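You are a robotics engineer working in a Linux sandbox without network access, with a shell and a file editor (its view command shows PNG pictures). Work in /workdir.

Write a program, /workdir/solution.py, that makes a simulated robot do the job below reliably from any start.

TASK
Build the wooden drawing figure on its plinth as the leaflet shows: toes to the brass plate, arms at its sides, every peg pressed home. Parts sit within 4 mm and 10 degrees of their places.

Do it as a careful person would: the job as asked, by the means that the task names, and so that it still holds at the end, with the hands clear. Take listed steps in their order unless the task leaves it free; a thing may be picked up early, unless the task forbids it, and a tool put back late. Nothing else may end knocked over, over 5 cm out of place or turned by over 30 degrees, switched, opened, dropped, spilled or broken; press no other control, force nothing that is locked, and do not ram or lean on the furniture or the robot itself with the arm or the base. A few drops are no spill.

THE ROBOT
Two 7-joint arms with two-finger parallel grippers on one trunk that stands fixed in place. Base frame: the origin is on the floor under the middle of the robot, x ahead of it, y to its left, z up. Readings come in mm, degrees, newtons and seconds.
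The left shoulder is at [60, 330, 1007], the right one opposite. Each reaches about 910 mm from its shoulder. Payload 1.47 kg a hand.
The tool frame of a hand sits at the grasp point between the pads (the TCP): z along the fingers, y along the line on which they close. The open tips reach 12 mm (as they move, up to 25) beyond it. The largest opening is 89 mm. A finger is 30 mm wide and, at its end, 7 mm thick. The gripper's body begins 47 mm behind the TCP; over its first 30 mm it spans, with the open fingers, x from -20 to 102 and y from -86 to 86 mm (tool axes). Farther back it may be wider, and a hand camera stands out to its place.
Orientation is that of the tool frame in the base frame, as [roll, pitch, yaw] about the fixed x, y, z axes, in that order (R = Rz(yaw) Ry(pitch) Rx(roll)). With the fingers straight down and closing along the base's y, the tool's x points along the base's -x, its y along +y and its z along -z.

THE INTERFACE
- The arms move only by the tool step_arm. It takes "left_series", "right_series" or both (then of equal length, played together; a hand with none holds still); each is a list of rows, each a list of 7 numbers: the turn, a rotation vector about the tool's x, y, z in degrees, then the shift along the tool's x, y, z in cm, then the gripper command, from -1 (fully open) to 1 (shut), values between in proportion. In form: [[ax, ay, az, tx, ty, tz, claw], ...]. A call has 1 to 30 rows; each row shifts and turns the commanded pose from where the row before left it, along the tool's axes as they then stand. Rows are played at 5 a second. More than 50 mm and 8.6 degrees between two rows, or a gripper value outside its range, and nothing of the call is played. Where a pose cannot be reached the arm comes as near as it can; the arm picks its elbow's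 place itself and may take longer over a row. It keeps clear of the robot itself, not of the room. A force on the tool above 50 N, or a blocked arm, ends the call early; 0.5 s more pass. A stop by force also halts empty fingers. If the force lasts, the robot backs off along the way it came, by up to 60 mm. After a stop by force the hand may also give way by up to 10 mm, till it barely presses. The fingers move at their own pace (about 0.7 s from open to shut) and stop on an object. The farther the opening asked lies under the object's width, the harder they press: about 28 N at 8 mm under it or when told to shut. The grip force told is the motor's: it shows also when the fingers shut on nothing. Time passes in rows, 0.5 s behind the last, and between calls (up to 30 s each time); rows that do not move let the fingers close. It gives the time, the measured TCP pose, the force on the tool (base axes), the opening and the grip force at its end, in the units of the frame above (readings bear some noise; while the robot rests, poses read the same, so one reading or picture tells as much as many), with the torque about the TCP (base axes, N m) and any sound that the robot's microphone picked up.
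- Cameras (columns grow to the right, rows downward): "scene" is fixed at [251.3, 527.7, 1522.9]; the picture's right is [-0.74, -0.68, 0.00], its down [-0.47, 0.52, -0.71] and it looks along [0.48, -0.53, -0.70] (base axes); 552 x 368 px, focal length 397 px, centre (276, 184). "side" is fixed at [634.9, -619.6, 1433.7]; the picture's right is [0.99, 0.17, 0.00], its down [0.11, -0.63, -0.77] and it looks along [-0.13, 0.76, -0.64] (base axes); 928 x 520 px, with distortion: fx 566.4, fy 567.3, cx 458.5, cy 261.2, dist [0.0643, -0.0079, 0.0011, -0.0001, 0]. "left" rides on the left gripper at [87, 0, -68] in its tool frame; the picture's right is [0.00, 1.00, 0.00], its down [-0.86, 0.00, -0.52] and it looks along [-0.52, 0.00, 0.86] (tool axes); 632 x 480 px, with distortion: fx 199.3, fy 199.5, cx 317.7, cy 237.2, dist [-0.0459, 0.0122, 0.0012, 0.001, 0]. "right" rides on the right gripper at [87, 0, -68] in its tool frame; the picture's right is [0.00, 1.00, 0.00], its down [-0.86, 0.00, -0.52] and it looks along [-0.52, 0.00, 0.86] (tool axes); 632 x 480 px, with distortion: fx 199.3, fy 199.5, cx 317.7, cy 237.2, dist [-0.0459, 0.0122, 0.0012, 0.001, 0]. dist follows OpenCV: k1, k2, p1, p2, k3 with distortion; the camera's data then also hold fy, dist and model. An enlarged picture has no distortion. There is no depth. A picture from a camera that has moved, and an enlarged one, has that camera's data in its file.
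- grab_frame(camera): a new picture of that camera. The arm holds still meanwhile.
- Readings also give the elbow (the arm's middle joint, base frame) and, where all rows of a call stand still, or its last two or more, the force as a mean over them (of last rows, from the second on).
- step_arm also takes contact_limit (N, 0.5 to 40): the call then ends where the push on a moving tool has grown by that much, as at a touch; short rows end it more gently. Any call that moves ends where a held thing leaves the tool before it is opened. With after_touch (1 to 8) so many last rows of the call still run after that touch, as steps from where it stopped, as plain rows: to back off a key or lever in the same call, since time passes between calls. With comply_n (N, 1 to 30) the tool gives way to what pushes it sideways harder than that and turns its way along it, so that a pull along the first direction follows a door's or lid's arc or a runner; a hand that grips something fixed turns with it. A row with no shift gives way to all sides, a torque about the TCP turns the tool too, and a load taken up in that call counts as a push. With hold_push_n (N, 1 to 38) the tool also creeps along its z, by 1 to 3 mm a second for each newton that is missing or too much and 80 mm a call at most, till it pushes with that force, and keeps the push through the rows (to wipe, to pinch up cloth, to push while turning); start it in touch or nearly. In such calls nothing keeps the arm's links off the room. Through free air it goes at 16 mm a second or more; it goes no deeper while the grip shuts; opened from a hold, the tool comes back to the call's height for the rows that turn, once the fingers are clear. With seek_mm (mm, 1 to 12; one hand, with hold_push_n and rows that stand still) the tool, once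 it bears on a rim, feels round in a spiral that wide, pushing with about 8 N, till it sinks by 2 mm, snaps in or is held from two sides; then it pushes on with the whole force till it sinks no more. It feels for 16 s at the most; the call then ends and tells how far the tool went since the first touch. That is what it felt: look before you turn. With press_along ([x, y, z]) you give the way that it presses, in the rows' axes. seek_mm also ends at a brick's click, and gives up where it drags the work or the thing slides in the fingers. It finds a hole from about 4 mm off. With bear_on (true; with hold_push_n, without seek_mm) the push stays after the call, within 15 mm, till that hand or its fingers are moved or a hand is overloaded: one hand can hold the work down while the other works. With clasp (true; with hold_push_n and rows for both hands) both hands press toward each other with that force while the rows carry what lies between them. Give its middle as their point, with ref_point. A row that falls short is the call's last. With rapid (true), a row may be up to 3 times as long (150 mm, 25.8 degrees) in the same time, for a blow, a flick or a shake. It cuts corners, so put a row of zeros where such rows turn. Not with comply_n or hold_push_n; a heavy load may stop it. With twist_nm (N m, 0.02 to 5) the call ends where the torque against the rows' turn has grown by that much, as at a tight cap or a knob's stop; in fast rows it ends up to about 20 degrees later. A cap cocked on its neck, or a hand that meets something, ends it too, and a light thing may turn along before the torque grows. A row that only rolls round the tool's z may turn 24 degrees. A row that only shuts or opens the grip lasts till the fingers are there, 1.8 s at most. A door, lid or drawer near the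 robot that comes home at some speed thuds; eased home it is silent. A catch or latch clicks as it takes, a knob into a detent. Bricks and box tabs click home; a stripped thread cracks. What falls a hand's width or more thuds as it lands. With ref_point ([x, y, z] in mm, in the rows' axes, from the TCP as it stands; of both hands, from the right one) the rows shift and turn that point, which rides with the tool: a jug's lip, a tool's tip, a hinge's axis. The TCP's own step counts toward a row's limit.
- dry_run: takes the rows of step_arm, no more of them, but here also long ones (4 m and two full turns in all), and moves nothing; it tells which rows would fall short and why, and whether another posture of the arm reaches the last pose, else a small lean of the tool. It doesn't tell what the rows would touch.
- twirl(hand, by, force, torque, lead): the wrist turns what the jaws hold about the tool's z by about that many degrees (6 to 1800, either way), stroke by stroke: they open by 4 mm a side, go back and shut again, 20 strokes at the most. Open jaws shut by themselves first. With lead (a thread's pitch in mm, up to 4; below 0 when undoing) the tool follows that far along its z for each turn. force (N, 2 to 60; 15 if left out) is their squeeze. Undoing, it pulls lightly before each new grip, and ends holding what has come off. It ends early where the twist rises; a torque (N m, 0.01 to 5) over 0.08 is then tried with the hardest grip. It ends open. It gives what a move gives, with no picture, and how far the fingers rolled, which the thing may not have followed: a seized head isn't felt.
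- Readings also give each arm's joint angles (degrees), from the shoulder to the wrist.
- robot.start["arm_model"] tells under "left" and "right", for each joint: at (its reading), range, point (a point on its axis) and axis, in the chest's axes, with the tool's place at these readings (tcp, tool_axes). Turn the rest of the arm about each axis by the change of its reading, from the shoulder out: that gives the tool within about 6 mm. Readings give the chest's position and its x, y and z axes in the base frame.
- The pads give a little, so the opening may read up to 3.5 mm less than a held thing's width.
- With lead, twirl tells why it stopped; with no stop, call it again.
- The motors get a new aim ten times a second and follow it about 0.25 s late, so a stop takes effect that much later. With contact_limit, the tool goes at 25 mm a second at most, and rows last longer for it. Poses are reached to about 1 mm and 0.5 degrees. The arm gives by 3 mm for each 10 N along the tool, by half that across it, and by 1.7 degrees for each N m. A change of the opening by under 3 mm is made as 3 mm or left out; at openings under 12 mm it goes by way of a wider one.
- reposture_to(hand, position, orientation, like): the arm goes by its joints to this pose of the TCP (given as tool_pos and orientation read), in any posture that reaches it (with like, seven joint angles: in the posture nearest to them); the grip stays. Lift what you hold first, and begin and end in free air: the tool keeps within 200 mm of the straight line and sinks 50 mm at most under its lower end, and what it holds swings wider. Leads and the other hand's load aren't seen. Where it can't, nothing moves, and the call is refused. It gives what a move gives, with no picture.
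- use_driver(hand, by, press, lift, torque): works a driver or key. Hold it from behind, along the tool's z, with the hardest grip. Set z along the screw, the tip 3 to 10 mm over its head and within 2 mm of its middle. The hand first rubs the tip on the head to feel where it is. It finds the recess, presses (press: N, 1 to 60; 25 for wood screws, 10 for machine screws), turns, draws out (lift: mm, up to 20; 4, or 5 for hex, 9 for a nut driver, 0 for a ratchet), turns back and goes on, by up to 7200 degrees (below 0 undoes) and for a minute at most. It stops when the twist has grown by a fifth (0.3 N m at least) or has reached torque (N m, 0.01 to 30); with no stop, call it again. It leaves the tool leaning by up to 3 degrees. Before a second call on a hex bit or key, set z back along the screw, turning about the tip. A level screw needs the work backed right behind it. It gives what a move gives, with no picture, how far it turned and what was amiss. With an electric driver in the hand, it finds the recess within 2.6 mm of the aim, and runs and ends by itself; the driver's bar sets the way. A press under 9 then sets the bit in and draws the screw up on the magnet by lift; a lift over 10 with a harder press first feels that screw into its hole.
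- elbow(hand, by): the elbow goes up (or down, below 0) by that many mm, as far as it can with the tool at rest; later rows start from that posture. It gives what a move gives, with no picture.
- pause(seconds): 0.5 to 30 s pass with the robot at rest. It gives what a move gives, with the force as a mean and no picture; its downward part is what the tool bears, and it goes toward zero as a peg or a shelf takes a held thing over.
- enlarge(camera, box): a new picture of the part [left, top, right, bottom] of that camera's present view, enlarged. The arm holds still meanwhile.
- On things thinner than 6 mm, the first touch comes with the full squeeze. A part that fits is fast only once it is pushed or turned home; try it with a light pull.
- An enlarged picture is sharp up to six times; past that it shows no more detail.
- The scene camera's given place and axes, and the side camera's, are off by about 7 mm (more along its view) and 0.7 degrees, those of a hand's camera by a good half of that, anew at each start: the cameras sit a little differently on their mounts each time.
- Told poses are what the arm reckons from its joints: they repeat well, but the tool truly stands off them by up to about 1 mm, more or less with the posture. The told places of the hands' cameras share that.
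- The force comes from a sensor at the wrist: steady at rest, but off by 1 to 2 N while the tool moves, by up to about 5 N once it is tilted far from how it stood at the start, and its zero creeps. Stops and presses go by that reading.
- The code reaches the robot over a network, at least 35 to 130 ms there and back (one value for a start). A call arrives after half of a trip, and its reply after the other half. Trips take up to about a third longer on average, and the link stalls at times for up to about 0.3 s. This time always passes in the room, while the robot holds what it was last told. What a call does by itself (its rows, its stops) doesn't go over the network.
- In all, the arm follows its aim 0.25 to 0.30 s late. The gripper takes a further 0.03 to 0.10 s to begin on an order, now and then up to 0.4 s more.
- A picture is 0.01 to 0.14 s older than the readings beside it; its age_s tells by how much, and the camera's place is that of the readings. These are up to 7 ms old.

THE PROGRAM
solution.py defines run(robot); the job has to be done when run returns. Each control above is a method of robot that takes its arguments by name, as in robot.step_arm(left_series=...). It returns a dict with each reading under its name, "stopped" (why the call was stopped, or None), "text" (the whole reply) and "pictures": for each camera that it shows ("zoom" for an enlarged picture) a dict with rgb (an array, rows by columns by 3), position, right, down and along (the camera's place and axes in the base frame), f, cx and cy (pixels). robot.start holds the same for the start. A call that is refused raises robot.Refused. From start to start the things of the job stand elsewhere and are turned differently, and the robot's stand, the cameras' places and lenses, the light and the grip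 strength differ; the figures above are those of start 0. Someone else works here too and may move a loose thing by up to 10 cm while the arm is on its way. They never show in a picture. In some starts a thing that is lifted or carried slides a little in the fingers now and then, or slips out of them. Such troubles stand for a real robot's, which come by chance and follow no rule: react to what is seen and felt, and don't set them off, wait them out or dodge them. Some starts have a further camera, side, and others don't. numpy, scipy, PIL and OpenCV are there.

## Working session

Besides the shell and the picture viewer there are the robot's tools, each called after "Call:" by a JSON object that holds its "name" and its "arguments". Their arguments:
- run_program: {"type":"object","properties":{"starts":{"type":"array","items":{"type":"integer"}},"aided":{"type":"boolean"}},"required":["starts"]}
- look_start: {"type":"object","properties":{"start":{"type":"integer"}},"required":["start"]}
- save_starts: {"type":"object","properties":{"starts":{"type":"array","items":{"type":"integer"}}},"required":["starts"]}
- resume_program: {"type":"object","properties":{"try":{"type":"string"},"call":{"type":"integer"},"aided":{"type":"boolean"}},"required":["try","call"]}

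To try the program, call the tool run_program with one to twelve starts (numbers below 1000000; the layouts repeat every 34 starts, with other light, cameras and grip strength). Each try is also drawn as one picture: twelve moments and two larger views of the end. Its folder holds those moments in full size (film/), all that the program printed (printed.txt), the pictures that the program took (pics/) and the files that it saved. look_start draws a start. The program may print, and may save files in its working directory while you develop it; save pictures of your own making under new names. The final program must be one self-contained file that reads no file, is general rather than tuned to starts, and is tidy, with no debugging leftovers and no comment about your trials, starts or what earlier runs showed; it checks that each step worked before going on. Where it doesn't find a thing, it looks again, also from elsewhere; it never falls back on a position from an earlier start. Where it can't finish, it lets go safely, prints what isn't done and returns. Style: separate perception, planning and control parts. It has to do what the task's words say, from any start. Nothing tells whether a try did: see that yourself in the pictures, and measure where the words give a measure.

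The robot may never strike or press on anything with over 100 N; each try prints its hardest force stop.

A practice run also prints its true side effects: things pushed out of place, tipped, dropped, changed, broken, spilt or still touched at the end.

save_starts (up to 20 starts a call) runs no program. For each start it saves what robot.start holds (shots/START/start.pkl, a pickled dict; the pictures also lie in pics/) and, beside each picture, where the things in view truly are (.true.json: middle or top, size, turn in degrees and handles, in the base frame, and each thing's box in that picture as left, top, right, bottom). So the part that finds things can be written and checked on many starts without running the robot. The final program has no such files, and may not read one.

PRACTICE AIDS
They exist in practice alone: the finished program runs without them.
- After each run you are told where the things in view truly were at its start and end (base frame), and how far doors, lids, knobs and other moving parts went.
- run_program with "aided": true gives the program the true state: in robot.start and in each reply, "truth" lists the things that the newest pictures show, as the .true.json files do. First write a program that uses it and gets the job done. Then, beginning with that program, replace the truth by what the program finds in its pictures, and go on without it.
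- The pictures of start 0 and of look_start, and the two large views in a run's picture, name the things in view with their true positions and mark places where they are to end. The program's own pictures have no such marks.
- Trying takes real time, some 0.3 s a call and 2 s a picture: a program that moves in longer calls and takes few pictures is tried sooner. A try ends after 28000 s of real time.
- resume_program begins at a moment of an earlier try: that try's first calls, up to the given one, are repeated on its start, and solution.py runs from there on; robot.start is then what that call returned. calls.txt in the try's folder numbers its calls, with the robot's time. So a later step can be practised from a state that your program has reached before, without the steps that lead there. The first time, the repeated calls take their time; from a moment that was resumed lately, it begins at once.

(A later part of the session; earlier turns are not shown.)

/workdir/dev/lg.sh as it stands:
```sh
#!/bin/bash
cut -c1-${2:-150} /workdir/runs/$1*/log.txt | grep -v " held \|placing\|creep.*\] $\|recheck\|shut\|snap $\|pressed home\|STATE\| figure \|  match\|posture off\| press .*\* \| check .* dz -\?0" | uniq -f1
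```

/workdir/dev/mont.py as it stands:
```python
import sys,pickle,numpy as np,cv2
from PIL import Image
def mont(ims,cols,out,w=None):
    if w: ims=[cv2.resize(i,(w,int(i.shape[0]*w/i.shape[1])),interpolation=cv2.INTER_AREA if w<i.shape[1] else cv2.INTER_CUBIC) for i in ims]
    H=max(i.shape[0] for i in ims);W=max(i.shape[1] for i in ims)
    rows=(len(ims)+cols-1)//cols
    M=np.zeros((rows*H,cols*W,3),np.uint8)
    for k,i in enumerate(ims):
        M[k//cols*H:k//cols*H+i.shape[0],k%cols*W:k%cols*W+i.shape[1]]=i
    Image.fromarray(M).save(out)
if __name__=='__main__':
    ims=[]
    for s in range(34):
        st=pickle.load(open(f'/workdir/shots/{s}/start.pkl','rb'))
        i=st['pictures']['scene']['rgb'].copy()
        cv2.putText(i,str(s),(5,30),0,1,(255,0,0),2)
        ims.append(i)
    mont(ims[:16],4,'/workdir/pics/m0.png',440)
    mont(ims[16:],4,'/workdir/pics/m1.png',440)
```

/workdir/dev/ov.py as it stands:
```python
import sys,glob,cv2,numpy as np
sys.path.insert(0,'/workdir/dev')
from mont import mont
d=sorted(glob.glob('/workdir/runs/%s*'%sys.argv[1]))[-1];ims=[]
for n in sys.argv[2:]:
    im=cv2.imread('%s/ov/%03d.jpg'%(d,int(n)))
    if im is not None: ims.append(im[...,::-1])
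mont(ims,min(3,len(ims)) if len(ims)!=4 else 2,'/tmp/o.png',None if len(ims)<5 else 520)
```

```bash
cd /workdir; dev/lg.sh 037_start15 170 | tail -40; echo ======; dev/lg.sh 037_start21 170 | sed -n '/neck/,$p' | tail -70
```

```text
 956 >> while recovering: there is no free spot for it
 956 >> chest: it can't be placed from this grip
 956 LAY
 956 >> while recovering: there is no free spot for it
 956 >> chest: it can't be placed from this grip
 956 LAY
 956 >> while recovering: there is no free spot for it
 956 >> chest: it can't be placed from this grip
 956 LAY
 956 >> while recovering: there is no free spot for it
 956 >> chest: it can't be placed from this grip
 956 >> Traceback (most recent call last):
  File "solution.py", line 2147, in run
    self.advance(max(waiting, key=self._urgency))
    ~~~~~~~~~~~~^^^^^^^^^^^^^^^^^^^^^^^^^^^^^^^^^
  File "solution.py", line 2595, in g
    pre=before(*a,**k) if before else None;t=time.process_time();r=f(*a,**k)
                                                                   ~^^^^^^^^
  File "solution.py", line 2164, in advance
    self.insert(*self.ready_to_place(hand, step), step)
                 ~~~~~~~~~~~~~~~~~~~^^^^^^^^^^^^
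  File "solution.py", line 2334, in ready_to_place
    raise Setback("it can't be placed from this grip")
<run_path>.Setback: it can't be placed from this grip

During handling of the above exception, another exception occurred:

Traceback (most recent call last):
  File "solution.py", line 2681, in run
    try: J.run()
         ~~~~~^^
  File "solution.py", line 2149, in run
    print(f"{shape.name}: {setback}")
    ~~~~~^^^^^^^^^^^^^^^^^^^^^^^^^^^^
  File "solution.py", line 2574, in print
    if _NP[0]==11: raise _Abort('too many setbacks')
                   ^^^^^^^^^^^^^^^^^^^^^^^^^^^^^^^^^
<run_path>._Abort: too many setbacks

 956 real 708 cpu 110
======
1317 DONE neck
1317 PLAN arm lean 1 [682. -74. 841.] right direct cost 3.01 w 19.60 open 35.60 tilt 29 cpu 1
1464 surveyed cpu 16 missing [] plinth [635.   66.3] -173.2 leaflet [834. 245.] -90
1464 PLAN arm lean 1 [ 686. -133.  841.] right direct cost 3.62 w 19.60 open 35.60 tilt 29 cpu 1
1535 seated arm 0.76 [ 0.2 -1.1  0.3] [0.8 0.5 3.1] v [152, 153]
1537 seated arm 0.79 [ 0.1 -0.5  0.2] [ 0.7  0.3 -0.6] v [154, 155]
1540 seated arm 0.78 [-0.1 -0.4  1.2] [ 0.6  0.2 -1.8] v [158, 159]
1540 check right arm dz 1.2 yaw 1.8 v 159 0.63 cam [0.3 0.3 0. ]
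1575 DONE right arm
1575 PLAN arm lean 89 [604.  11. 748.] left MOVE cost 14.11 w 36.95 open 43.95 tilt 0 cpu 0
1599 creep left [ 0.4 -0.2  3.5] F [0.2 0.1 0. ] STOP
1599 >> arm: the fingers met something on their way down
1615 PLAN arm lean 89 [605.  10. 748.] left MOVE cost 16.08 w 36.95 open 52.95 tilt 20 cpu 0
1626 >> arm: it is not where it was seen
1640 PLAN arm lean 89 [605.  10. 748.] left MOVE cost 15.87 w 36.96 open 52.96 tilt 20 cpu 0
1654 >> arm: it is not where it was seen
1670 PLAN arm lean 89 [605.  11. 748.] left MOVE cost 14.23 w 36.96 open 43.96 tilt 0 cpu 0
1694 LAY
1694 >> arm: there is no free spot for it
1694 LAY
1694 >> while recovering: there is no free spot for it
1694 >> arm: it can't be placed from this grip
1694 LAY
1694 >> while recovering: there is no free spot for it
1694 >> arm: it can't be placed from this grip
1694 LAY
1694 >> while recovering: there is no free spot for it
1694 >> Traceback (most recent call last):
  File "solution.py", line 2147, in run
    self.advance(max(waiting, key=self._urgency))
    ~~~~~~~~~~~~^^^^^^^^^^^^^^^^^^^^^^^^^^^^^^^^^
  File "solution.py", line 2595, in g
    pre=before(*a,**k) if before else None;t=time.process_time();r=f(*a,**k)
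                                                                   ~^^^^^^^^
  File "solution.py", line 2164, in advance
    self.insert(*self.ready_to_place(hand, step), step)
                 ~~~~~~~~~~~~~~~~~~~^^^^^^^^^^^^
  File "solution.py", line 2334, in ready_to_place
    raise Setback("it can't be placed from this grip")
<run_path>.Setback: it can't be placed from this grip

During handling of the above exception, another exception occurred:

Traceback (most recent call last):
  File "solution.py", line 2539, in recover
    self.lay_down(hand)
  File "solution.py", line 2595, in g
    pre=before(*a,**k) if before else None;t=time.process_time();r=f(*a,**k)
                                                                   ~^^^^^^^^
  File "solution.py", line 2309, in lay_down
    raise Setback("there is no free spot for it")
<run_path>.Setback: there is no free spot for it

During handling of the above exception, another exception occurred:

Traceback (most recent call last):
  File "solution.py", line 2681, in run
    try: J.run()
         ~~~~~^^
  File "solution.py", line 2150, in run
    self.recover()
  File "solution.py", line 2541, in recover
    print(f"while recovering: {setback}")
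    ~~~~~^^^^^^^^^^^^^^^^^^^^^^^^^^^^^^^^
  File "solution.py", line 2574, in print
    if _NP[0]==11: raise _Abort('too many setbacks')
                   ^^^^^^^^^^^^^^^^^^^^^^^^^^^^^^^^^
<run_path>._Abort: too many setbacks

1694 real 1149 cpu 187
```

```bash
cd /workdir; cat src/70_grips.py
```

```text
@dataclass(eq=False)
class Grip:
    """A way to hold a part."""
    tool: np.ndarray  # the tool's pose in the part's frame
    width: float
    cost: float = 0.0
    pinch: tuple = None  # the point of the part that is between the pads

    def resembles(self, grip):
        return abs(self.width - grip.width) < 1 and apart(self.tool, grip.tool)[1] < 25


@dataclass(eq=False)
class Stance:
    """One hand with a grip on a part in a given pose."""
    side: str
    grip: Grip
    frame: np.ndarray  # the part's pose
    opening: float  # with which the fingers come and go
    cost: float

    @property
    def tool(self):
        return self.frame @ self.grip.tool


# Where the parts can be pinched: the middle between the pads, the line of closing, the width, a cost.
PINCHES = {
    FOOT: [((0, -2, 6), X, 17.5, 0), ((0, 0, 16.9), X, 16.1, 0.8), ((0, -16, 4.5), X, 18, 1), ((0, -19, 4.5), Z, 8.3, 0),
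           ((0, -24, 4.5), Z, 8.3, 0.3), ((0, -10.9, 4.5), Y, 39, 2), ((0, 0, 16.9), Y, 16.1, 1.5)],
    SHIN: [((0, 0, 37), Y, 19.6, 0), ((0, 0, 57), Y, 19.1, 0.8), ((0, 0, 28), Z, 72, 2)],
    THIGH: [((0, 0, 39), Y, 26.2, 0), ((0, 0, 58), Y, 23.1, 1.2), ((0, 0, 29), Z, 74, 2)],
    PELVIS: [((0, 0, 9), Y, 35.2, 0), ((0, 0, 9), X, 55.4, 4), ((0, 0, 17), Z, 34, 2)],
    WAIST: [((0, 0, 10), Y, 28.1, 0), ((0, 0, 6), Z, 28, 2), ((0, 0, -4), Y, 6, 3)],
    CHEST: [((0, 0, 44), Y, 33.5, 0), ((0, 0, 44), X, 55.2, 5), ((0, 0, 27), Z, 54, 0)],
    NECK: [((0, 0, 7), Y, 14.8, 0), ((0, 0, 3.5), Z, 23, 2), ((0, 0, -4), Y, 6, 2)],
    HEAD: [((0, 0, 21), Y, 28, 0), ((0, 0, 14.6), Z, 45.3, 4), ((0, 0, -4), Y, 6, 3)],
    ARM: [((20, 0, 1.2), Y, 19.6, 0), ((20, 0, -23.4), Y, 16.4, 1), ((20, 0, -23.4), X, 16.4, 3), ((20, 0, -76), Y, 14, 3),
          ((20, 0, -76), X, 14, 4)]}
OFFSETS = {0: 0, 5: 0.25, -5: 0.25, 10: 1.2, -10: 1.2}  # of a pinch from the middle of the pads, with costs
DEPTHS = {4: 2.2, 5.5: 1.1, 7.5: 0.4, 11: 0, 16: 0}  # of a pinch behind the fingertips, with costs


@functools.cache
def grips_of(shape):
    """The grips on a shape, in families of one orientation."""
    families = []
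    for centre, axis, width, cost in PINCHES[shape]:
        signs = (1, -1) if shape.symmetry == 1 or axis is Z else (1,)
        angles = (0,) if axis is Z and not shape.symmetry else range(0, 360, 15)
        for sign, angle in itertools.product(signs, angles):
            along = turn(axis, angle) @ np.roll(axis, 1)
            rotation = np.stack([np.cross(sign * axis, along), sign * axis, along], 1)
            points = (shape.skin - centre) @ rotation
            wide = points[np.abs(points[:, 1]) > width / 2 + 0.8]
            families.append([
                Grip(pose(rotation, centre + rotation @ (offset, 0, depth - fingertip(width))), width,
                     cost + OFFSETS[offset] + DEPTHS[depth], centre)
                for offset, depth in itertools.product(OFFSETS, DEPTHS)
                if points[:, 2].min() > depth - 64 and not ((np.abs(wide[:, 0] - offset) < 17) & (wide[:, 2] < depth + 1)).any()])
    return [family for family in families if family]


def rough_grips(part):
    """Grips from above across the whole of a lying part, in any direction. They serve to move it into the open."""
    families = []
    for azimuth, tilt in itertools.product(range(0, 360, 6), (0, 20, -20)):
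        rotation = part.pose[:3, :3].T @ turn(Z, azimuth) @ turn(Y, tilt) @ DOWN
        points = part.shape.skin @ rotation
        low, high = (points[sign * points[:, 1] > (sign * points[:, 1]).max() - 0.4].mean(0) for sign in (-1, 1))
        middle, width, skew = (low + high) / 2, np.ptp(points[:, 1]), angle_between(high - low, Y)
        if width < FULL_OPENING - 8 and skew < 35:
            families.append([Grip(pose(rotation, rotation @ (middle + (offset, 0, depth - fingertip(width)))), width,
                                  skew / 12 + (offset / 11) ** 2 + DEPTHS.get(depth, 3.5))
                             for offset, depth in itertools.product(range(-14, 15, 2), (2.5, 4, 5.5, 7.5))
                             if abs(offset) + abs(high[0] - low[0]) / 2 < 15.5])
    return [family for family in families if family]


def top_of(shape):
    """The point of a part's top that lies over its peg."""
    entries, exits = np.array([hull.span(np.zeros(3), Z) for hull in shape.hulls]).T
    return exits[entries < exits].max() * Z


def pokes(point):
    """The ways to set the shut fingertips on a point from above, in families of one."""
    corners = np.c_[rectangle(13.5, 7), np.full(4, fingertip(0))]
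    families = []
    for tilt, azimuth, roll in itertools.product((0, 15, 30, 45, 60), range(0, 360, 15), range(0, 360, 90)):
        rotation = turn(Z, azimuth) @ turn(Y, tilt) @ DOWN @ turn(Z, roll)
        heights = corners @ rotation[2]
        tip = corners[heights < heights.min() + 0.5].mean(0)
        families.append([Grip(pose(rotation, point - rotation @ tip), 0, tilt / 30)])
    return families


def spins(shape, count=24):
    """The turns about its axis after which a shape is the same; so many of them for a round one."""
    return [pose(turn(Z, angle)) for angle in np.arange(0, 360, 360 / (shape.symmetry or count))]


def doorstep(shape, frame):
    """The shift from a part's seat to where its straight way there begins. A hanging arm comes from the side."""
    return (PEG + 16) * Z + (38 * frame[:3, 0] if shape is ARM and lean(frame) < 10 else 0)


class Site:
    """The room for a hand at one part. The hand comes from straight above and leaves that way."""

    TAKING, LEAVING = {16: 0, 7: 0.8}, {5: 0}  # by how much the fingers may be opened beyond the part, with costs
    MARGINS = {3.5: 0, 1.5: 1}  # kept beside the hand, with costs

    def __init__(self, shape, frame, others):
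        self.shape, self.frame = shape, frame
        self.bare, self.full = Relief(others), Relief(others + [Thing(shape, frame)])
        self.spaces = {side: Space(side, self.full) for side in SIDES}

    def frames(self):
        """The part's like poses; among those of a round part is one with its y level."""
        frame = self.frame
        if not self.shape.symmetry and lean(frame) > 5:
            frame = frame @ pose(turn(Z, np.degrees(np.arctan2(frame[2, 1], frame[2, 0]))))
        return [frame @ spin for spin in spins(self.shape)]

    def _crowding(self, relief, opening, rotation, origins, leeway):
        """A cost for each place of the tool, by how near the hand comes to anything."""
        points = Gripper.at(opening).points @ rotation.T
        points = points[relief.headroom(points + origins.mean(0), 22) < 18]
        costs = np.full(len(origins), np.inf)
        for margin, cost in self.MARGINS.items():
            room = relief.headroom(origins[:, None] + points, max(margin - leeway, 0)).min(1, initial=np.inf) + leeway
            costs = np.minimum(costs, cost + np.interp(room, (0.8, 3), (1.2, 0), left=np.inf))
        return costs

    def stances(self, families, gaps, sides=SIDES, exact=False, leeway=0.0):
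        """For each hand and each grip that has room and can be reached, the best stance; if exact, at no like pose."""
        best = {}
        for frame, family in itertools.product([self.frame] if exact else self.frames(), families):
            rotation, width = frame[:3, :3] @ family[0].tool[:3, :3], family[0].width
            origins = place(frame, [grip.tool[:3, 3] for grip in family])
            if rotation[2, 2] > 0.3 or (Gripper.at(width).coarse @ rotation[2]).min() + origins[:, 2].max() < TABLE - leeway:
                continue
            shut = self._crowding(self.bare, width, rotation, origins, leeway)
            if np.isinf(shut).all():
                continue
            openings = np.minimum(width + np.array(list(gaps)), FULL_OPENING)
            opened = np.array([cost + self._crowding(self.full, opening, rotation, origins, leeway)
                               for opening, cost in zip(openings, gaps.values())])
            costs = np.maximum(shut, opened.min(0))
            for side in sides if np.isfinite(costs).any() else ():
                effort = 0.5 * self.spaces[side].effort(pose(rotation, origins[np.argmin(costs)]))
                for grip, cost, opening in zip(family, costs + effort, openings[opened.argmin(0)]):
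                    if cost < (best[side, grip].cost if (side, grip) in best else np.inf):
                        best[side, grip] = Stance(side, grip, frame, opening, cost)
        return best

    def best(self, stances):
        """The cheapest of some stances to which the arm can go down."""
        ranked = sorted(stances.values(), key=lambda stance: stance.cost + stance.grip.cost)
        return next((stance for stance in ranked if self.spaces[stance.side].posture(stance.tool, None, 40)[0] is not None), None)

    def workable(self, stance):
        """Whether the arm can go down to a stance and up again, with the part."""
        load = place(inverse(stance.grip.tool), self.shape.skin[::12])
        space = Space(stance.side, self.bare, None, stance.opening, load)
        outside = shifted(stance.tool, doorstep(self.shape, self.frame))
        if self.shape is ARM and self.bare.headroom(place(outside, Gripper.at(stance.opening).points), 7).min() < 0:
            return False
        return all(space.posture(tool, None, rise)[0] is not None
                   for tool, rise in ((stance.tool, 45), (outside, space.rise_needed(outside))))


@dataclass
class Handover:
    """A part changes hands in the air."""
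    giver: str
    frame: np.ndarray  # the part's pose
    grip: Grip  # the taker's
    joints: dict  # for each side, its posture there
    cost: float

    GAP = 12  # by how much the fingers are opened beyond the part
    RUN_UP = 110  # the straight way along their fingers on which the hands come and go
    DIRECTIONS = np.array([Z, -Z] + [bearing(a, e) for a in range(0, 360, 15) for e in range(-75, 76, 15)], np.float32)

    @classmethod
    @functools.cache
    def _sweeps(cls, width):
        """The corners of the room that each finger and the rest of a hand take as they open and draw back."""
        grippers, sweeps = [Gripper.at(width), Gripper.at(width + cls.GAP)], []
        for numbers in ((0, 2), (1, 3), range(4, len(grippers[0].hulls))):
            corners = np.concatenate([gripper.hulls[n].corners for gripper in grippers for n in numbers])
            sweeps.append(Hull(np.concatenate([corners, corners - cls.RUN_UP * Z])).corners)
        return sweeps

    @classmethod
    def extents(cls, grip, sign):
        """How far those three reach out in each of the directions, or against them."""
        return np.array([(np.float32(sign * place(grip.tool, corners)) @ cls.DIRECTIONS.T).max(0)
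                         for corners in cls._sweeps(grip.width)])

    @classmethod
    def gaps(cls, giving, takers):
        """For the extents of several takers, how thick a slab fits between each and the giver."""
        gaps, left = np.full(len(takers), np.inf), np.arange(len(takers))
        for own, piece in itertools.product(cls.extents(giving, 1), range(3)):
            gaps[left] = np.minimum(gaps[left], -(takers[left, piece] + own).min(1))
            left = left[gaps[left] > 0]
        return gaps


class Planner:
    """The way of a part to its seat: which hand takes it how, and whether it changes hands."""

    HANDOVER, CLEARING = 4.0, 11.0  # the costs of a change of hands, and of laying a part elsewhere first

    def __init__(self, scene, step):
        self.scene, self.shape = scene, step.shape
        self.goal = Site(step.shape, scene.target(step), scene.things())
        self.placings = self.goal.stances(grips_of(step.shape), Site.LEAVING)
        for stance in self.placings.values():
            stance.cost += self._pressing(stance)
        self._takers = {}

    @staticmethod
    def _pressing(stance):
        """Pegs are best pressed along the fingers."""
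        return 0.8 * (angle_between(stance.tool[:3, 2], -Z) / 90) ** 2

    def _takings(self, giver, giving, leeway=0.0):
        """The grips with which the other hand can take the part over and place it, and their costs."""
        if giver not in self._takers:
            placings = [stance for (side, _), stance in self.placings.items() if side != giver]
            grips = [Grip(spin @ stance.grip.tool, stance.grip.width, stance.grip.cost + stance.cost + self.HANDOVER)
                     for stance in placings for spin in spins(self.shape, 12)]
            extents = np.array([Handover.extents(grip, -1) for grip in grips]).reshape(-1, 3, len(Handover.DIRECTIONS))
            self._takers[giver] = grips, extents, np.array([grip.cost for grip in grips])
        grips, extents, costs = self._takers[giver]
        return grips, costs + np.interp(Handover.gaps(giving, extents), (3 - leeway, 5, 8), (2, 0.6, 0), left=np.inf)

    def _meeting(self, giver, giving, taking):
        """The best place and orientation for both hands to hold the part at once."""
        tools = {giver: giving.tool, other(giver): taking.tool}
        left, right = (tools[side][:3, 2] for side in SIDES)
        across = unit(right - left)
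        ahead = unit(left + right + 1e-3 * tools["left"][:3, 0])
        ahead = unit(ahead - across * (ahead @ across))
        axes = np.array([ahead, across, np.cross(ahead, across)])
        spaces = {side: Space(side, self.goal.bare, None, 50, place(inverse(tools[side]), self.shape.skin[::12])) for side in SIDES}
        front = self.scene.front()
        options = []
        for x, y, z in itertools.product((50, 110), range(-240, 241, 60), (870, 930, 1000, 1080, 1140)):
            options += [((z - 870) / 90 + abs(y) / 200 + abs(yaw) / 100, (front + x, y, z), yaw) for yaw in (0, -30, 30)]
        best = None
        for cost, spot, yaw in sorted(options):
            if best is not None and cost + 2.5 > best.cost:
                break
            for pitch in range(0, 360 if left @ right < -0.7 else 121, 30):
                rotation = turn(Z, yaw) @ turn(Y, pitch) @ axes
                frame = pose(rotation, spot - rotation @ self.shape.middle)
                joints, effort = self._both_arms(spaces, {side: frame @ tools[side] for side in SIDES})
                if joints is not None and (best is None or cost + effort < best.cost):
                    best = Handover(giver, frame, taking, joints, cost + effort)
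        return best

    @staticmethod
    def _both_arms(spaces, tools):
        """Postures for the two hands at one part, from which each can draw back; and their cost."""
        backs = {side: tools[side] @ pose(None, -Handover.RUN_UP * Z) for side in SIDES}
        if any(spaces[side].rise_needed(tool) for side in SIDES for tool in (tools[side], backs[side])):
            return None, np.inf
        if any(np.isinf(spaces[side].effort(tools[side])) for side in SIDES):
            return None, np.inf
        joints, efforts = zip(*(spaces[side].posture(tools[side]) for side in SIDES))
        if any(posture is None for posture in joints):
            return None, np.inf
        between = gaps(LINKAGES["left"].balls(joints[0]), Linkage.RADII, LINKAGES["right"].balls(joints[1]), Linkage.RADII)
        between[11:, 11:] = np.inf
        drawn = (LINKAGES[side].follow(posture, backs[side]) for side, posture in zip(SIDES, joints))
        if between.min() < 15 or not all(back is not None and spaces[side].arm_clear(back) for side, back in zip(SIDES, drawn)):
            return None, np.inf
        return dict(zip(SIDES, joints)), 0.5 * sum(efforts)

    def handover(self, giver, giving, leeway=0.0, tries=4):
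        """The best change of hands from a grip."""
        grips, costs = self._takings(giver, giving, leeway)
        tried = []
        for n in np.argsort(costs)[:np.isfinite(costs).sum()]:
            if len(tried) < tries and all(apart(grips[n].tool, tool)[1] > 25 for tool in tried):
                tried.append(grips[n].tool)
                meeting = self._meeting(giver, giving, grips[n])
                if meeting is not None:
                    return meeting
        return None

    def pick(self, parts, failures):
        """The cheapest way to take up one of several like parts: the part, a stance, and whether it is only to be moved.

        Grips that resemble those that have failed cost more."""
        sites = {part: Site(part.shape, part.pose, self.scene.things([part])) for part in parts}

        def options(families_of, **more):
            found = [(stance.cost + stance.grip.cost + 2.5 * sum(stance.grip.resembles(grip) for grip in failures), part, stance)
                     for part, site in sites.items() for stance in site.stances(families_of(part), Site.TAKING, **more).values()]
            return sorted(found, key=lambda option: option[0])

        best, lowest = (None, None, False), self.CLEARING + 12
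        proper = options(lambda part: grips_of(part.shape))
        direct = [(cost + self.placings[stance.side, stance.grip].cost, part, stance) for cost, part, stance in proper
                  if (stance.side, stance.grip) in self.placings]
        for cost, part, stance in sorted(direct, key=lambda option: option[0]):
            if cost < lowest and sites[part].workable(stance) and self.goal.workable(self.placings[stance.side, stance.grip]):
                best, lowest = (part, stance, False), cost
        indirect = [(cost + self._takings(stance.side, stance.grip)[1].min(initial=np.inf), part, stance)
                    for cost, part, stance in proper[:150] if cost + self.HANDOVER + 1 < lowest]
        for cost, part, stance in sorted(indirect, key=lambda option: option[0])[:6]:
            if cost < lowest and sites[part].workable(stance) and self.handover(stance.side, stance.grip):
                best, lowest = (part, stance, False), cost
        hemmed = [part for part in parts if part.base is None and not in_the_open(sites[part].bare, part.middle)]
        if lowest > self.CLEARING and (hemmed or best[0] is None):
            sites = {part: sites[part] for part in hemmed or parts}
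            for cost, part, stance in options(rough_grips, exact=True):
                if cost + self.CLEARING < lowest and sites[part].workable(stance):
                    best, lowest = (part, stance, True), cost + self.CLEARING
        self.note = lowest, bool(direct) and best[1] is not None and (best[1].side, best[1].grip) in self.placings
        return best

    def placing(self, side, grip):
        """The stance in which a hand can set the part on its seat with the grip that it really has."""
        for leeway in (0.5, 1.5, 2.5):
            for stance in self.goal.stances([[grip]], Site.LEAVING, [side], leeway=leeway).values():
                return stance
        return None


def twisting(scene, part):
    """The best stance to turn a part of the figure about its peg; a foot is taken by its toes."""
    families = [family for family in grips_of(part.shape) if part.shape is not FOOT or family[0].pinch[1] < -10]
    site = Site(part.shape, part.pose, scene.things([part]))
    return site.best(site.stances(families, Site.TAKING, leeway=0.5))


def poking(scene, part):
    """The best stance to press on the top of a part of the figure with the shut fingertips."""
    site = Site(part.shape, part.pose, scene.things([part]))
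    stances = site.stances(pokes(top_of(part.shape) + 1.5 * Z), {0: 0}, exact=True, leeway=1.0)
    return site.best(stances)


def corrected(tool, change):
    """A tool pose that follows a part's change of place and heading, but hardly one of height and none of tilt."""
    pinch = place(tool, 18 * Z)
    shift = np.clip(place(change, pinch) - pinch, (-10, -10, -0.7), (10, 10, 0.7))
    rotation = from_rotvec(to_rotvec(change[:3, :3]) * Z) @ tool[:3, :3]
    return pose(rotation, pinch + shift - 18 * rotation[:, 2])


def in_the_open(relief, point, margin=55):
    return relief.headroom(np.r_[point[:2], TABLE + 1], margin) > 0


def laying(scene, side, grip, shape, near):
    """A tool pose that lays a held part on a free spot, as flat as may be and with its top toward the robot."""
    relief, hold = Relief(scene.things()), inverse(grip.tool)
    part, hand = place(hold, shape.skin), Gripper.at(grip.width).points

    def lowest(rotation):
        return min((part @ rotation[2]).min(), (hand @ rotation[2]).min() - 1.5)

    tilt = min(range(-45, 46, 5), key=lambda t: (place(hold, shape.middle) @ (turn(Y, t) @ DOWN)[2]
                                                - lowest(turn(Y, t) @ DOWN) + abs(t) / 40))
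    space, middles = Space(side, relief, None, grip.width + 10, part[::12]), [board.middle for board in scene.boards]
    xs = scene.front() + np.arange(30, 121, 30)
    ys = np.arange(min(middle[1] for middle in middles) - 240, max(middle[1] for middle in middles) + 241, 20)
    spots = sorted((np.array([x, y, 0]) for x in xs for y in ys if in_the_open(relief, np.array([x, y]), 70)),
                   key=lambda spot: np.linalg.norm(spot[:2] - near[:2]) + 0.5 * abs(spot[0] - xs[1]) + 0.5 * abs(spot[1]))
    best, least = None, np.inf
    for (rank, spot), yaw in itertools.product(enumerate(spots[:12]), range(0, 360, 20)):
        rotation = turn(Z, yaw) @ turn(Y, tilt) @ DOWN
        middle = rotation @ place(hold, shape.middle)
        tool = pose(rotation, spot - middle * [1, 1, 0] + (TABLE - lowest(rotation)) * Z)
        cost = 0.1 * rank + 1.5 * (1 + (rotation @ hold[:3, 2])[0]) + 0.5 * space.effort(tool)
        if (cost < least and relief.headroom(place(tool, Gripper.at(grip.width + 10).points), 8).min() > 0
                and space.posture(tool, None, space.rise_needed(tool))[0] is not None):
            best, least = tool, cost
    return best


def camera_pose(eye, target, up, lift=18.0):
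    """The tool pose that puts its camera at an eye, with a target so many degrees over the picture's middle."""
    sight = unit(target - eye)
    right = unit(np.cross(sight, up))
    local = np.cos(np.radians(lift)) * EYE_AXES[2] - np.sin(np.radians(lift)) * EYE_AXES[1]
    rotation = np.stack([right, sight, np.cross(right, sight)], 1) @ np.stack([Y, local, np.cross(Y, local)])
    return pose(rotation, eye - rotation @ EYE)


def viewpoints(space, now, probes, covers, elevations, other_eyes=()):
    """Postures from which the camera sees most of some points, and across the lines of sight of other eyes; the best first."""
    target, options, found = probes.mean(0), [], []
    for azimuth, elevation in itertools.product(range(0, 360, 20), elevations):
        direction = bearing(azimuth, elevation)
        cost = 8 * hidden(probes, target + 250 * direction, covers, -0.5).mean()
        cost += 5 * max((abs(direction @ unit(eye - target)) for eye in other_eyes), default=0) ** 2
        options += [(cost + distance / 90, direction, distance) for distance in (170, 220, 290, 380)]
    for cost, direction, distance in sorted(options, key=lambda option: option[0]):
        while found and found[0][0] < cost + 1:
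            yield found.pop(0)[1]
        for roll in range(0, 360, 60):
            tool = camera_pose(target + distance * direction, target, turn(direction, roll) @ Z)
            if space.within_reach(tool) and not space.rise_needed(tool):
                joints, effort = space.posture(tool, now)
                if joints is not None:
                    bisect.insort(found, (cost + 0.3 * effort, joints), key=lambda option: option[0])
    yield from (joints for _, joints in found)
```

```bash
cd /workdir; grep -n "DONE waist" -A45 runs/037_start15/log.txt | cut -c1-190; echo ======; grep -n "DONE neck" -A32 runs/037_start21/log.txt | cut -c1-220; echo; dev/lg.sh 037_start21 170 | head -30
```

```text
170: 898 DONE waist ball
171- 898 STATE state_0897.pkl 897.5 chest
172- 898 PLAN chest lean 82 [ 729. -304.  755.] right HANDOVER cost 12.57 w 54.00 open 70.00 tilt 12 cpu 2
173- 911 recheck chest 0.94 [ 0.  -0.5  0.1] [-0.1  0.5  0.4] v 91
174- 917 creep right [-0.1  0.5  0.4] F [ 0.1  0.2 -0.2] 
175- 919 shut right 54.00
176- 922 held chest 0.89 [ 0.6 -0.4  0.8] [-0.8  0.  -0.9] v [92] cpu 0
177- 922 placing None
178- 922 HANDOVER [ 648. -191.  858.] w 55.20 gap 6.99
179- 946 held chest 0.71 [-1.8  0.1 -0.5] [ 0.2 -0.4  0. ] v [93, 94] cpu 0
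180- 948 held chest 0.68 [0.1 0.  0.1] [-0.1 -0.7 -0.2] v [95, 96] cpu 0
181- 950 creep left [0.1 0.  0.6] F [-0.3 -0.3  0.8] 
182- 952 shut left 54.30
183- 956 held chest 0.80 [-4.8  5.6 -0.7] [-3.2 -5.1 -2.6] v [97] cpu 0
184- 956 handed left
185- 956 placing None
186- 956 >> chest: it can't be placed from this grip
187- 956 LAY
188- 956 >> while recovering: there is no free spot for it
189- 956 STATE state_0955.pkl 955.6 chest
190- 956 held chest 0.83 [-0.  -0.1 -0.1] [-0.2 -0.   0.1] v [98] cpu 0
191- 956 placing None
192- 956 >> chest: it can't be placed from this grip
193- 956 LAY
194- 956 >> while recovering: there is no free spot for it
195- 956 STATE state_0955.pkl 955.6 chest
196- 956 held chest 0.82 [ 0.4 -0.2  0.1] [-0.1  0.4  0.2] v [99] cpu 0
197- 956 placing None
198- 956 >> chest: it can't be placed from this grip
199- 956 LAY
200- 956 >> while recovering: there is no free spot for it
201- 956 STATE state_0955.pkl 955.6 chest
202- 956 held chest 0.79 [ 0.8 -0.3  0.5] [0.1 1.  0.3] v [100] cpu 0
203- 956 placing None
204- 956 >> chest: it can't be placed from this grip
205- 956 LAY
206- 956 >> while recovering: there is no free spot for it
207- 956 STATE state_0955.pkl 955.6 chest
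208- 956 held chest 0.78 [ 0.9 -0.3  0.6] [0.2 1.1 0.2] v [101] cpu 0
209- 956 placing None
210- 956 >> chest: it can't be placed from this grip
211- 956 LAY
212- 956 >> while recovering: there is no free spot for it
213- 956 STATE state_0955.pkl 955.6 chest
214- 956 held chest 0.79 [ 0.7 -0.3  0.5] [0.1 1.  0.3] v [102] cpu 0
215- 956 placing None
======
243:1317 DONE neck
244-1317 STATE state_1317.pkl 1317.3 right arm
245-1317 PLAN arm lean 1 [682. -74. 841.] right direct cost 3.01 w 19.60 open 35.60 tilt 29 cpu 1
246-1335 recheck arm 0.66 [-0.4  1.5 -0.2] [ 0.4 -0.1  0.2] v 132
247-1339 creep right [-0.1  0.6 -0.8] F [-0.1  0.1  0.1] 
248-1340 shut right 19.10
249-1343 held arm 0.78 [-1.   0.3 -0.9] [-0.6  1.   0.3] v [133] cpu 0
250-1343 placing ('right', 1.4, array([ 0.5,  0.1, -0.9]))
251-1350    ! reposture_to heard: thud stopped (right hand): the held thing left the tool; the commanded pose is now the measured one
252-1351 >> arm: the right arm was held up: stopped (right hand): the held thing left the tool; the commanded pose is now the measured one
253-1464   match arm 0.80 [605.  12. 748.] [604.  11. 748.] lean 89 [142, 143]
254-1464 surveyed cpu 16 missing [] plinth [635.   66.3] -173.2 leaflet [834. 245.] -90
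255-1464 STATE state_1463.pkl 1463.6 right arm
256-1464 PLAN arm lean 1 [ 686. -133.  841.] right direct cost 3.62 w 19.60 open 35.60 tilt 29 cpu 1
257-1485 recheck arm 0.57 [ 0.   0.7 -0.1] [ 0.4 -0.  -0.1] v 144
258-1489 creep right [-0.4  0.2  0.2] F [-0.4  0.2 -0.1] 
259-1490 shut right 19.10
260-1494 held arm 0.80 [-0.   0.5 -0. ] [ 0.2  0.7 -0. ] v [145] cpu 0
261-1494 placing ('right', 1.4, array([ 0.5,  0.1, -0.9]))
262-1502 creep right [-0.3 -1.6  0.1] F [ 0.1 -0.1 -0.1] 
263-1514 held arm 0.78 [ 0.4  0.6 -0.7] [ 0.1 -1.2 -0.7] v [146, 147, 148] cpu 0
264-1514 figure [-0.7  1.8  0.5] 0.83 0.80 0.76 dev [-0.   0.5  0.6] v [146, 147, 148] eyes [(-169, 49), (87, 10), (127, 28)]
265-1518 creep right [ 0.7 -0.   0.2] F [-0.3  0.   0.1] 
266-1530 held arm 0.74 [ 0.2  0.2 -0.2] [-0.  -0.   0.1] v [149, 150, 151] cpu 0
267-1530 figure [ 0.2  0.3 -0.1] 0.82 0.81 0.71 dev [0.  0.3 0.3] v [149, 150, 151] eyes [(-174, 30), (127, 28), (73, 11)]
268-1532 creep right [-0.2  1.   0.3] F [0.1 0.5 0. ] 
269-1535 creep right [-0.1 -0.6  0.1] F [ 0.1  0.  -0.1] 
270-1535 seated arm 0.76 [ 0.2 -1.1  0.3] [0.8 0.5 3.1] v [152, 153]
271-1537 seated arm 0.79 [ 0.1 -0.5  0.2] [ 0.7  0.3 -0.6] v [154, 155]
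272-1537 held arm 0.86 [ 0.1  0.3 -0.3] [-0.2 -0.5  1. ] v [156, 157] cpu 0
273-1537 figure [ 0.3 -0.3  0.2] 0.84 0.78 0.77 dev [0.1 0.  0.3] v [156, 157] eyes [(-178, 19), (73, 11)]
274-1540 seated arm 0.78 [-0.1 -0.4  1.2] [ 0.6  0.2 -1.8] v [158, 159]
275-1540 check right arm dz 1.2 yaw 1.8 v 159 0.63 cam [0.3 0.3 0. ]

 138 surveyed cpu 21 missing [] plinth [635.4  66.4] -173.4 leaflet [833. 245.] -90
 138 PLAN foot lean 0 [556. 241. 764.] left direct cost 2.62 w 16.10 open 32.10 tilt 15 cpu 1
 159 >> foot: it can't be placed from this grip
 159 LAY
 185 PLAN foot lean 16 [590. 453. 752.] left direct cost 2.79 w 16.10 open 32.10 tilt 31 cpu 1
 233 creep left [ 0.2 -0.1  3.9] F [0.4 0.1 0.4] STOP
 236 press 0 1.4:0 -0.5:0 -0.5:-0 lat 0.5 off [-0.2 -0.3]
 236 seated foot 0.64 [-0.1  0.2  0.9] [2.2 0.1 0.5] v [23, 24]
 247 press 22 4.5:0 3.5:0 3.4:2 3.1:5 2.7:9 2.7:13 2.4:17 1.6:20 -0.7:22 -0.2:1 lat 1.4 off [-0.3 -0.6]
 251 seated foot 0.62 [0.3 0.  0.3] [ 0.1 -0.7  2.2] v [27, 28]
 263 creep left [ 0.2 -0.5  0.5] F [-0.1  0.1  0.2] STOP
 271 DONE right foot
 271 PLAN foot lean 93 [690. 375. 749.] left MOVE cost 13.56 w 41.55 open 57.55 tilt 0 cpu 2
 288 LAY
 320 PLAN foot lean 92 [650. 453. 749.] left MOVE cost 12.55 w 30.96 open 46.96 tilt 0 cpu 2
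 341 LAY
 346 creep left [0.4 0.4 0.4] F [-0.1  0.1  0.5] STOP
 366 PLAN foot lean 92 [648. 451. 749.] left MOVE cost 12.55 w 30.96 open 46.96 tilt 0 cpu 2
 383 LAY
 386 creep left [ 0.4  0.2 15.7] F [0.3 0.  0.7] STOP
 518 surveyed cpu 22 missing [] plinth [635.1  66.3] -173.4 leaflet [833. 245.] -90
 518 PLAN foot lean 95 [651. 424. 750.] left HANDOVER cost 13.12 w 8.30 open 24.30 tilt 6 cpu 0
 537 HANDOVER [593.   3. 874.] w 16.10 gap 8.18
 563 handed right
 609 creep right [-0.1  0.4  4.8] F [-0.2 -0.2 -0.2] STOP
 612 press -0 2.0:0 -0.4:-0 -0.3:-0 lat 0.3 off [-0.2  0.5]
 612 seated foot 0.61 [0.1 0.3 0.8] [1.5 0.2 0.7] v [59, 60]
 623 seated foot 0.70 [-0.2 -0.2 -0. ] [ 0.1 -0.   0.4] v [61, 62]
 623 DONE left foot
 623 PLAN shin lean 0 [614. 320. 786.] left direct cost 1.48 w 19.60 open 35.60 tilt 15 cpu 5
```

```bash
cd /workdir; python3 dev/ov.py 037_start15 95 96 97 98; cat dev/data.py | head -70
```

```text
import os
def dataset():
    return sorted(glob.glob('/workdir/runs/022_start*/survey.pkl'))+sorted(glob.glob('/workdir/runs/02[3-9]_start*/survey.pkl'))
def load(path):
    d=pickle.load(open(path,'rb'));mounts={s:Mount() for s in SIDES};views=[];truth={}
    for x in d:
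        x=dict(x);x['rgb']=cv2.imdecode(x['rgb'],1)
        v=View(x,mounts[x['cam']],[Thing(Gripper.at(x['openings'][s]),x['tools'][s]) for s in SIDES]);v.rgb=x['rgb'];v.tag=x.get('tag');v.side=x['cam'];v.raw=x
        views.append(v)
        for t in [t for t in x['truth'] or [] if t['name'] in SHAPES]: truth[(t['name'],tuple(t['centre']))]=t
    return views,mounts,list(truth.values())
SHAPES={'wooden foot':FOOT,'wooden shin':SHIN,'wooden thigh':THIGH,'wooden pelvis':PELVIS,'waist ball':WAIST,'wooden chest piece':CHEST,'wooden neck':NECK,'wooden head':HEAD,'wooden arm':ARM,'figure plinth':PLINTH,'leg board':LEG_BOARD,'trunk board':TRUNK_BOARD,'figure leaflet':LEAFLET}
def from_truth(t):
    sh=SHAPES[t['name']];R=turn(Z,t['yaw']);return Thing(sh,pose(R,np.array(t['centre'])-R@sh.middle))
def overlay(v,things,others=(),k=1,tol=0.5,crop=None,count=300):
    im=cv2.resize(v.rgb,None,fx=k,fy=k,interpolation=cv2.INTER_CUBIC)
    for t in things:
        tr=Trace(t,v,list(things)+list(others),count)
        if len(tr)==0: continue
        px=(v.project(place(t.pose,tr.points))+.5)*k-.5;m=tr.matches(tol)
        for p,q in zip(px,m): cv2.circle(im,(int(p[0]*16),int(p[1]*16)),12,(0,255,0) if q>.5 else (255,0,80),-1,cv2.LINE_AA,4)
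    if crop is not None:
        c=(v.project(crop[0])+.5)*k;r=int(crop[1]*v.scale(crop[0])*k)
        im=cv2.getRectSubPix(im,(2*r,2*r),(float(int(c[0]))-.5,float(int(c[1]))-.5))
    return im
LOG=[]
def finger_pairs(views): return [(Thing(finger_plates(v.raw['openings'][v.side]),v.grippers[SIDES.index(v.side)].pose),v) for v in views if v.tag=='fingers']
BY={s.name:s for s in SHAPES.values()}
def rundump(pat):
    d=pickle.load(open(sorted(glob.glob('/workdir/runs/%s*/dump.pkl'%pat))[-1],'rb'));mounts={s:Mount(d['mounts'][s].copy()) for s in SIDES}
    def view(n):
        x=dict(d['views'][n]);x['rgb']=cv2.imdecode(x['rgb'],1)
        v=View(x,mounts[x['cam']],[Thing(Gripper.at(x['openings'][s]),x['tools'][s]) for s in SIDES]);v.rgb=x['rgb'];v.side=x['cam'];v.raw=x;v.n=n;return v
    return d,mounts,view
def undump(sd):
    T=[Thing(BY[n],p.copy()) for n,p,_ in sd['things']];k=len(sd['figure'])
    sc=Scene(T[0],T[k:k+2],T[-1])
    for name,t in zip(sd['figure'][1:],T[1:k]):
        t.base=T[0];t.seat=[s for s in STEPS if s.name==name][0].seat;sc.figure[name]=t
    sc.loose=T[k+2:-1]
    for t,(_,_,seated) in zip(sc.loose,sd['things'][k+2:-1]):
        if seated: t.base=min(sc.boards,key=lambda b:np.linalg.norm(b.middle-t.middle));t.seat=inverse(t.base.pose)@t.pose
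    return sc
def corr(T): return np.r_[T[:3,3],np.degrees(to_rotvec(T[:3,:3]))]
```

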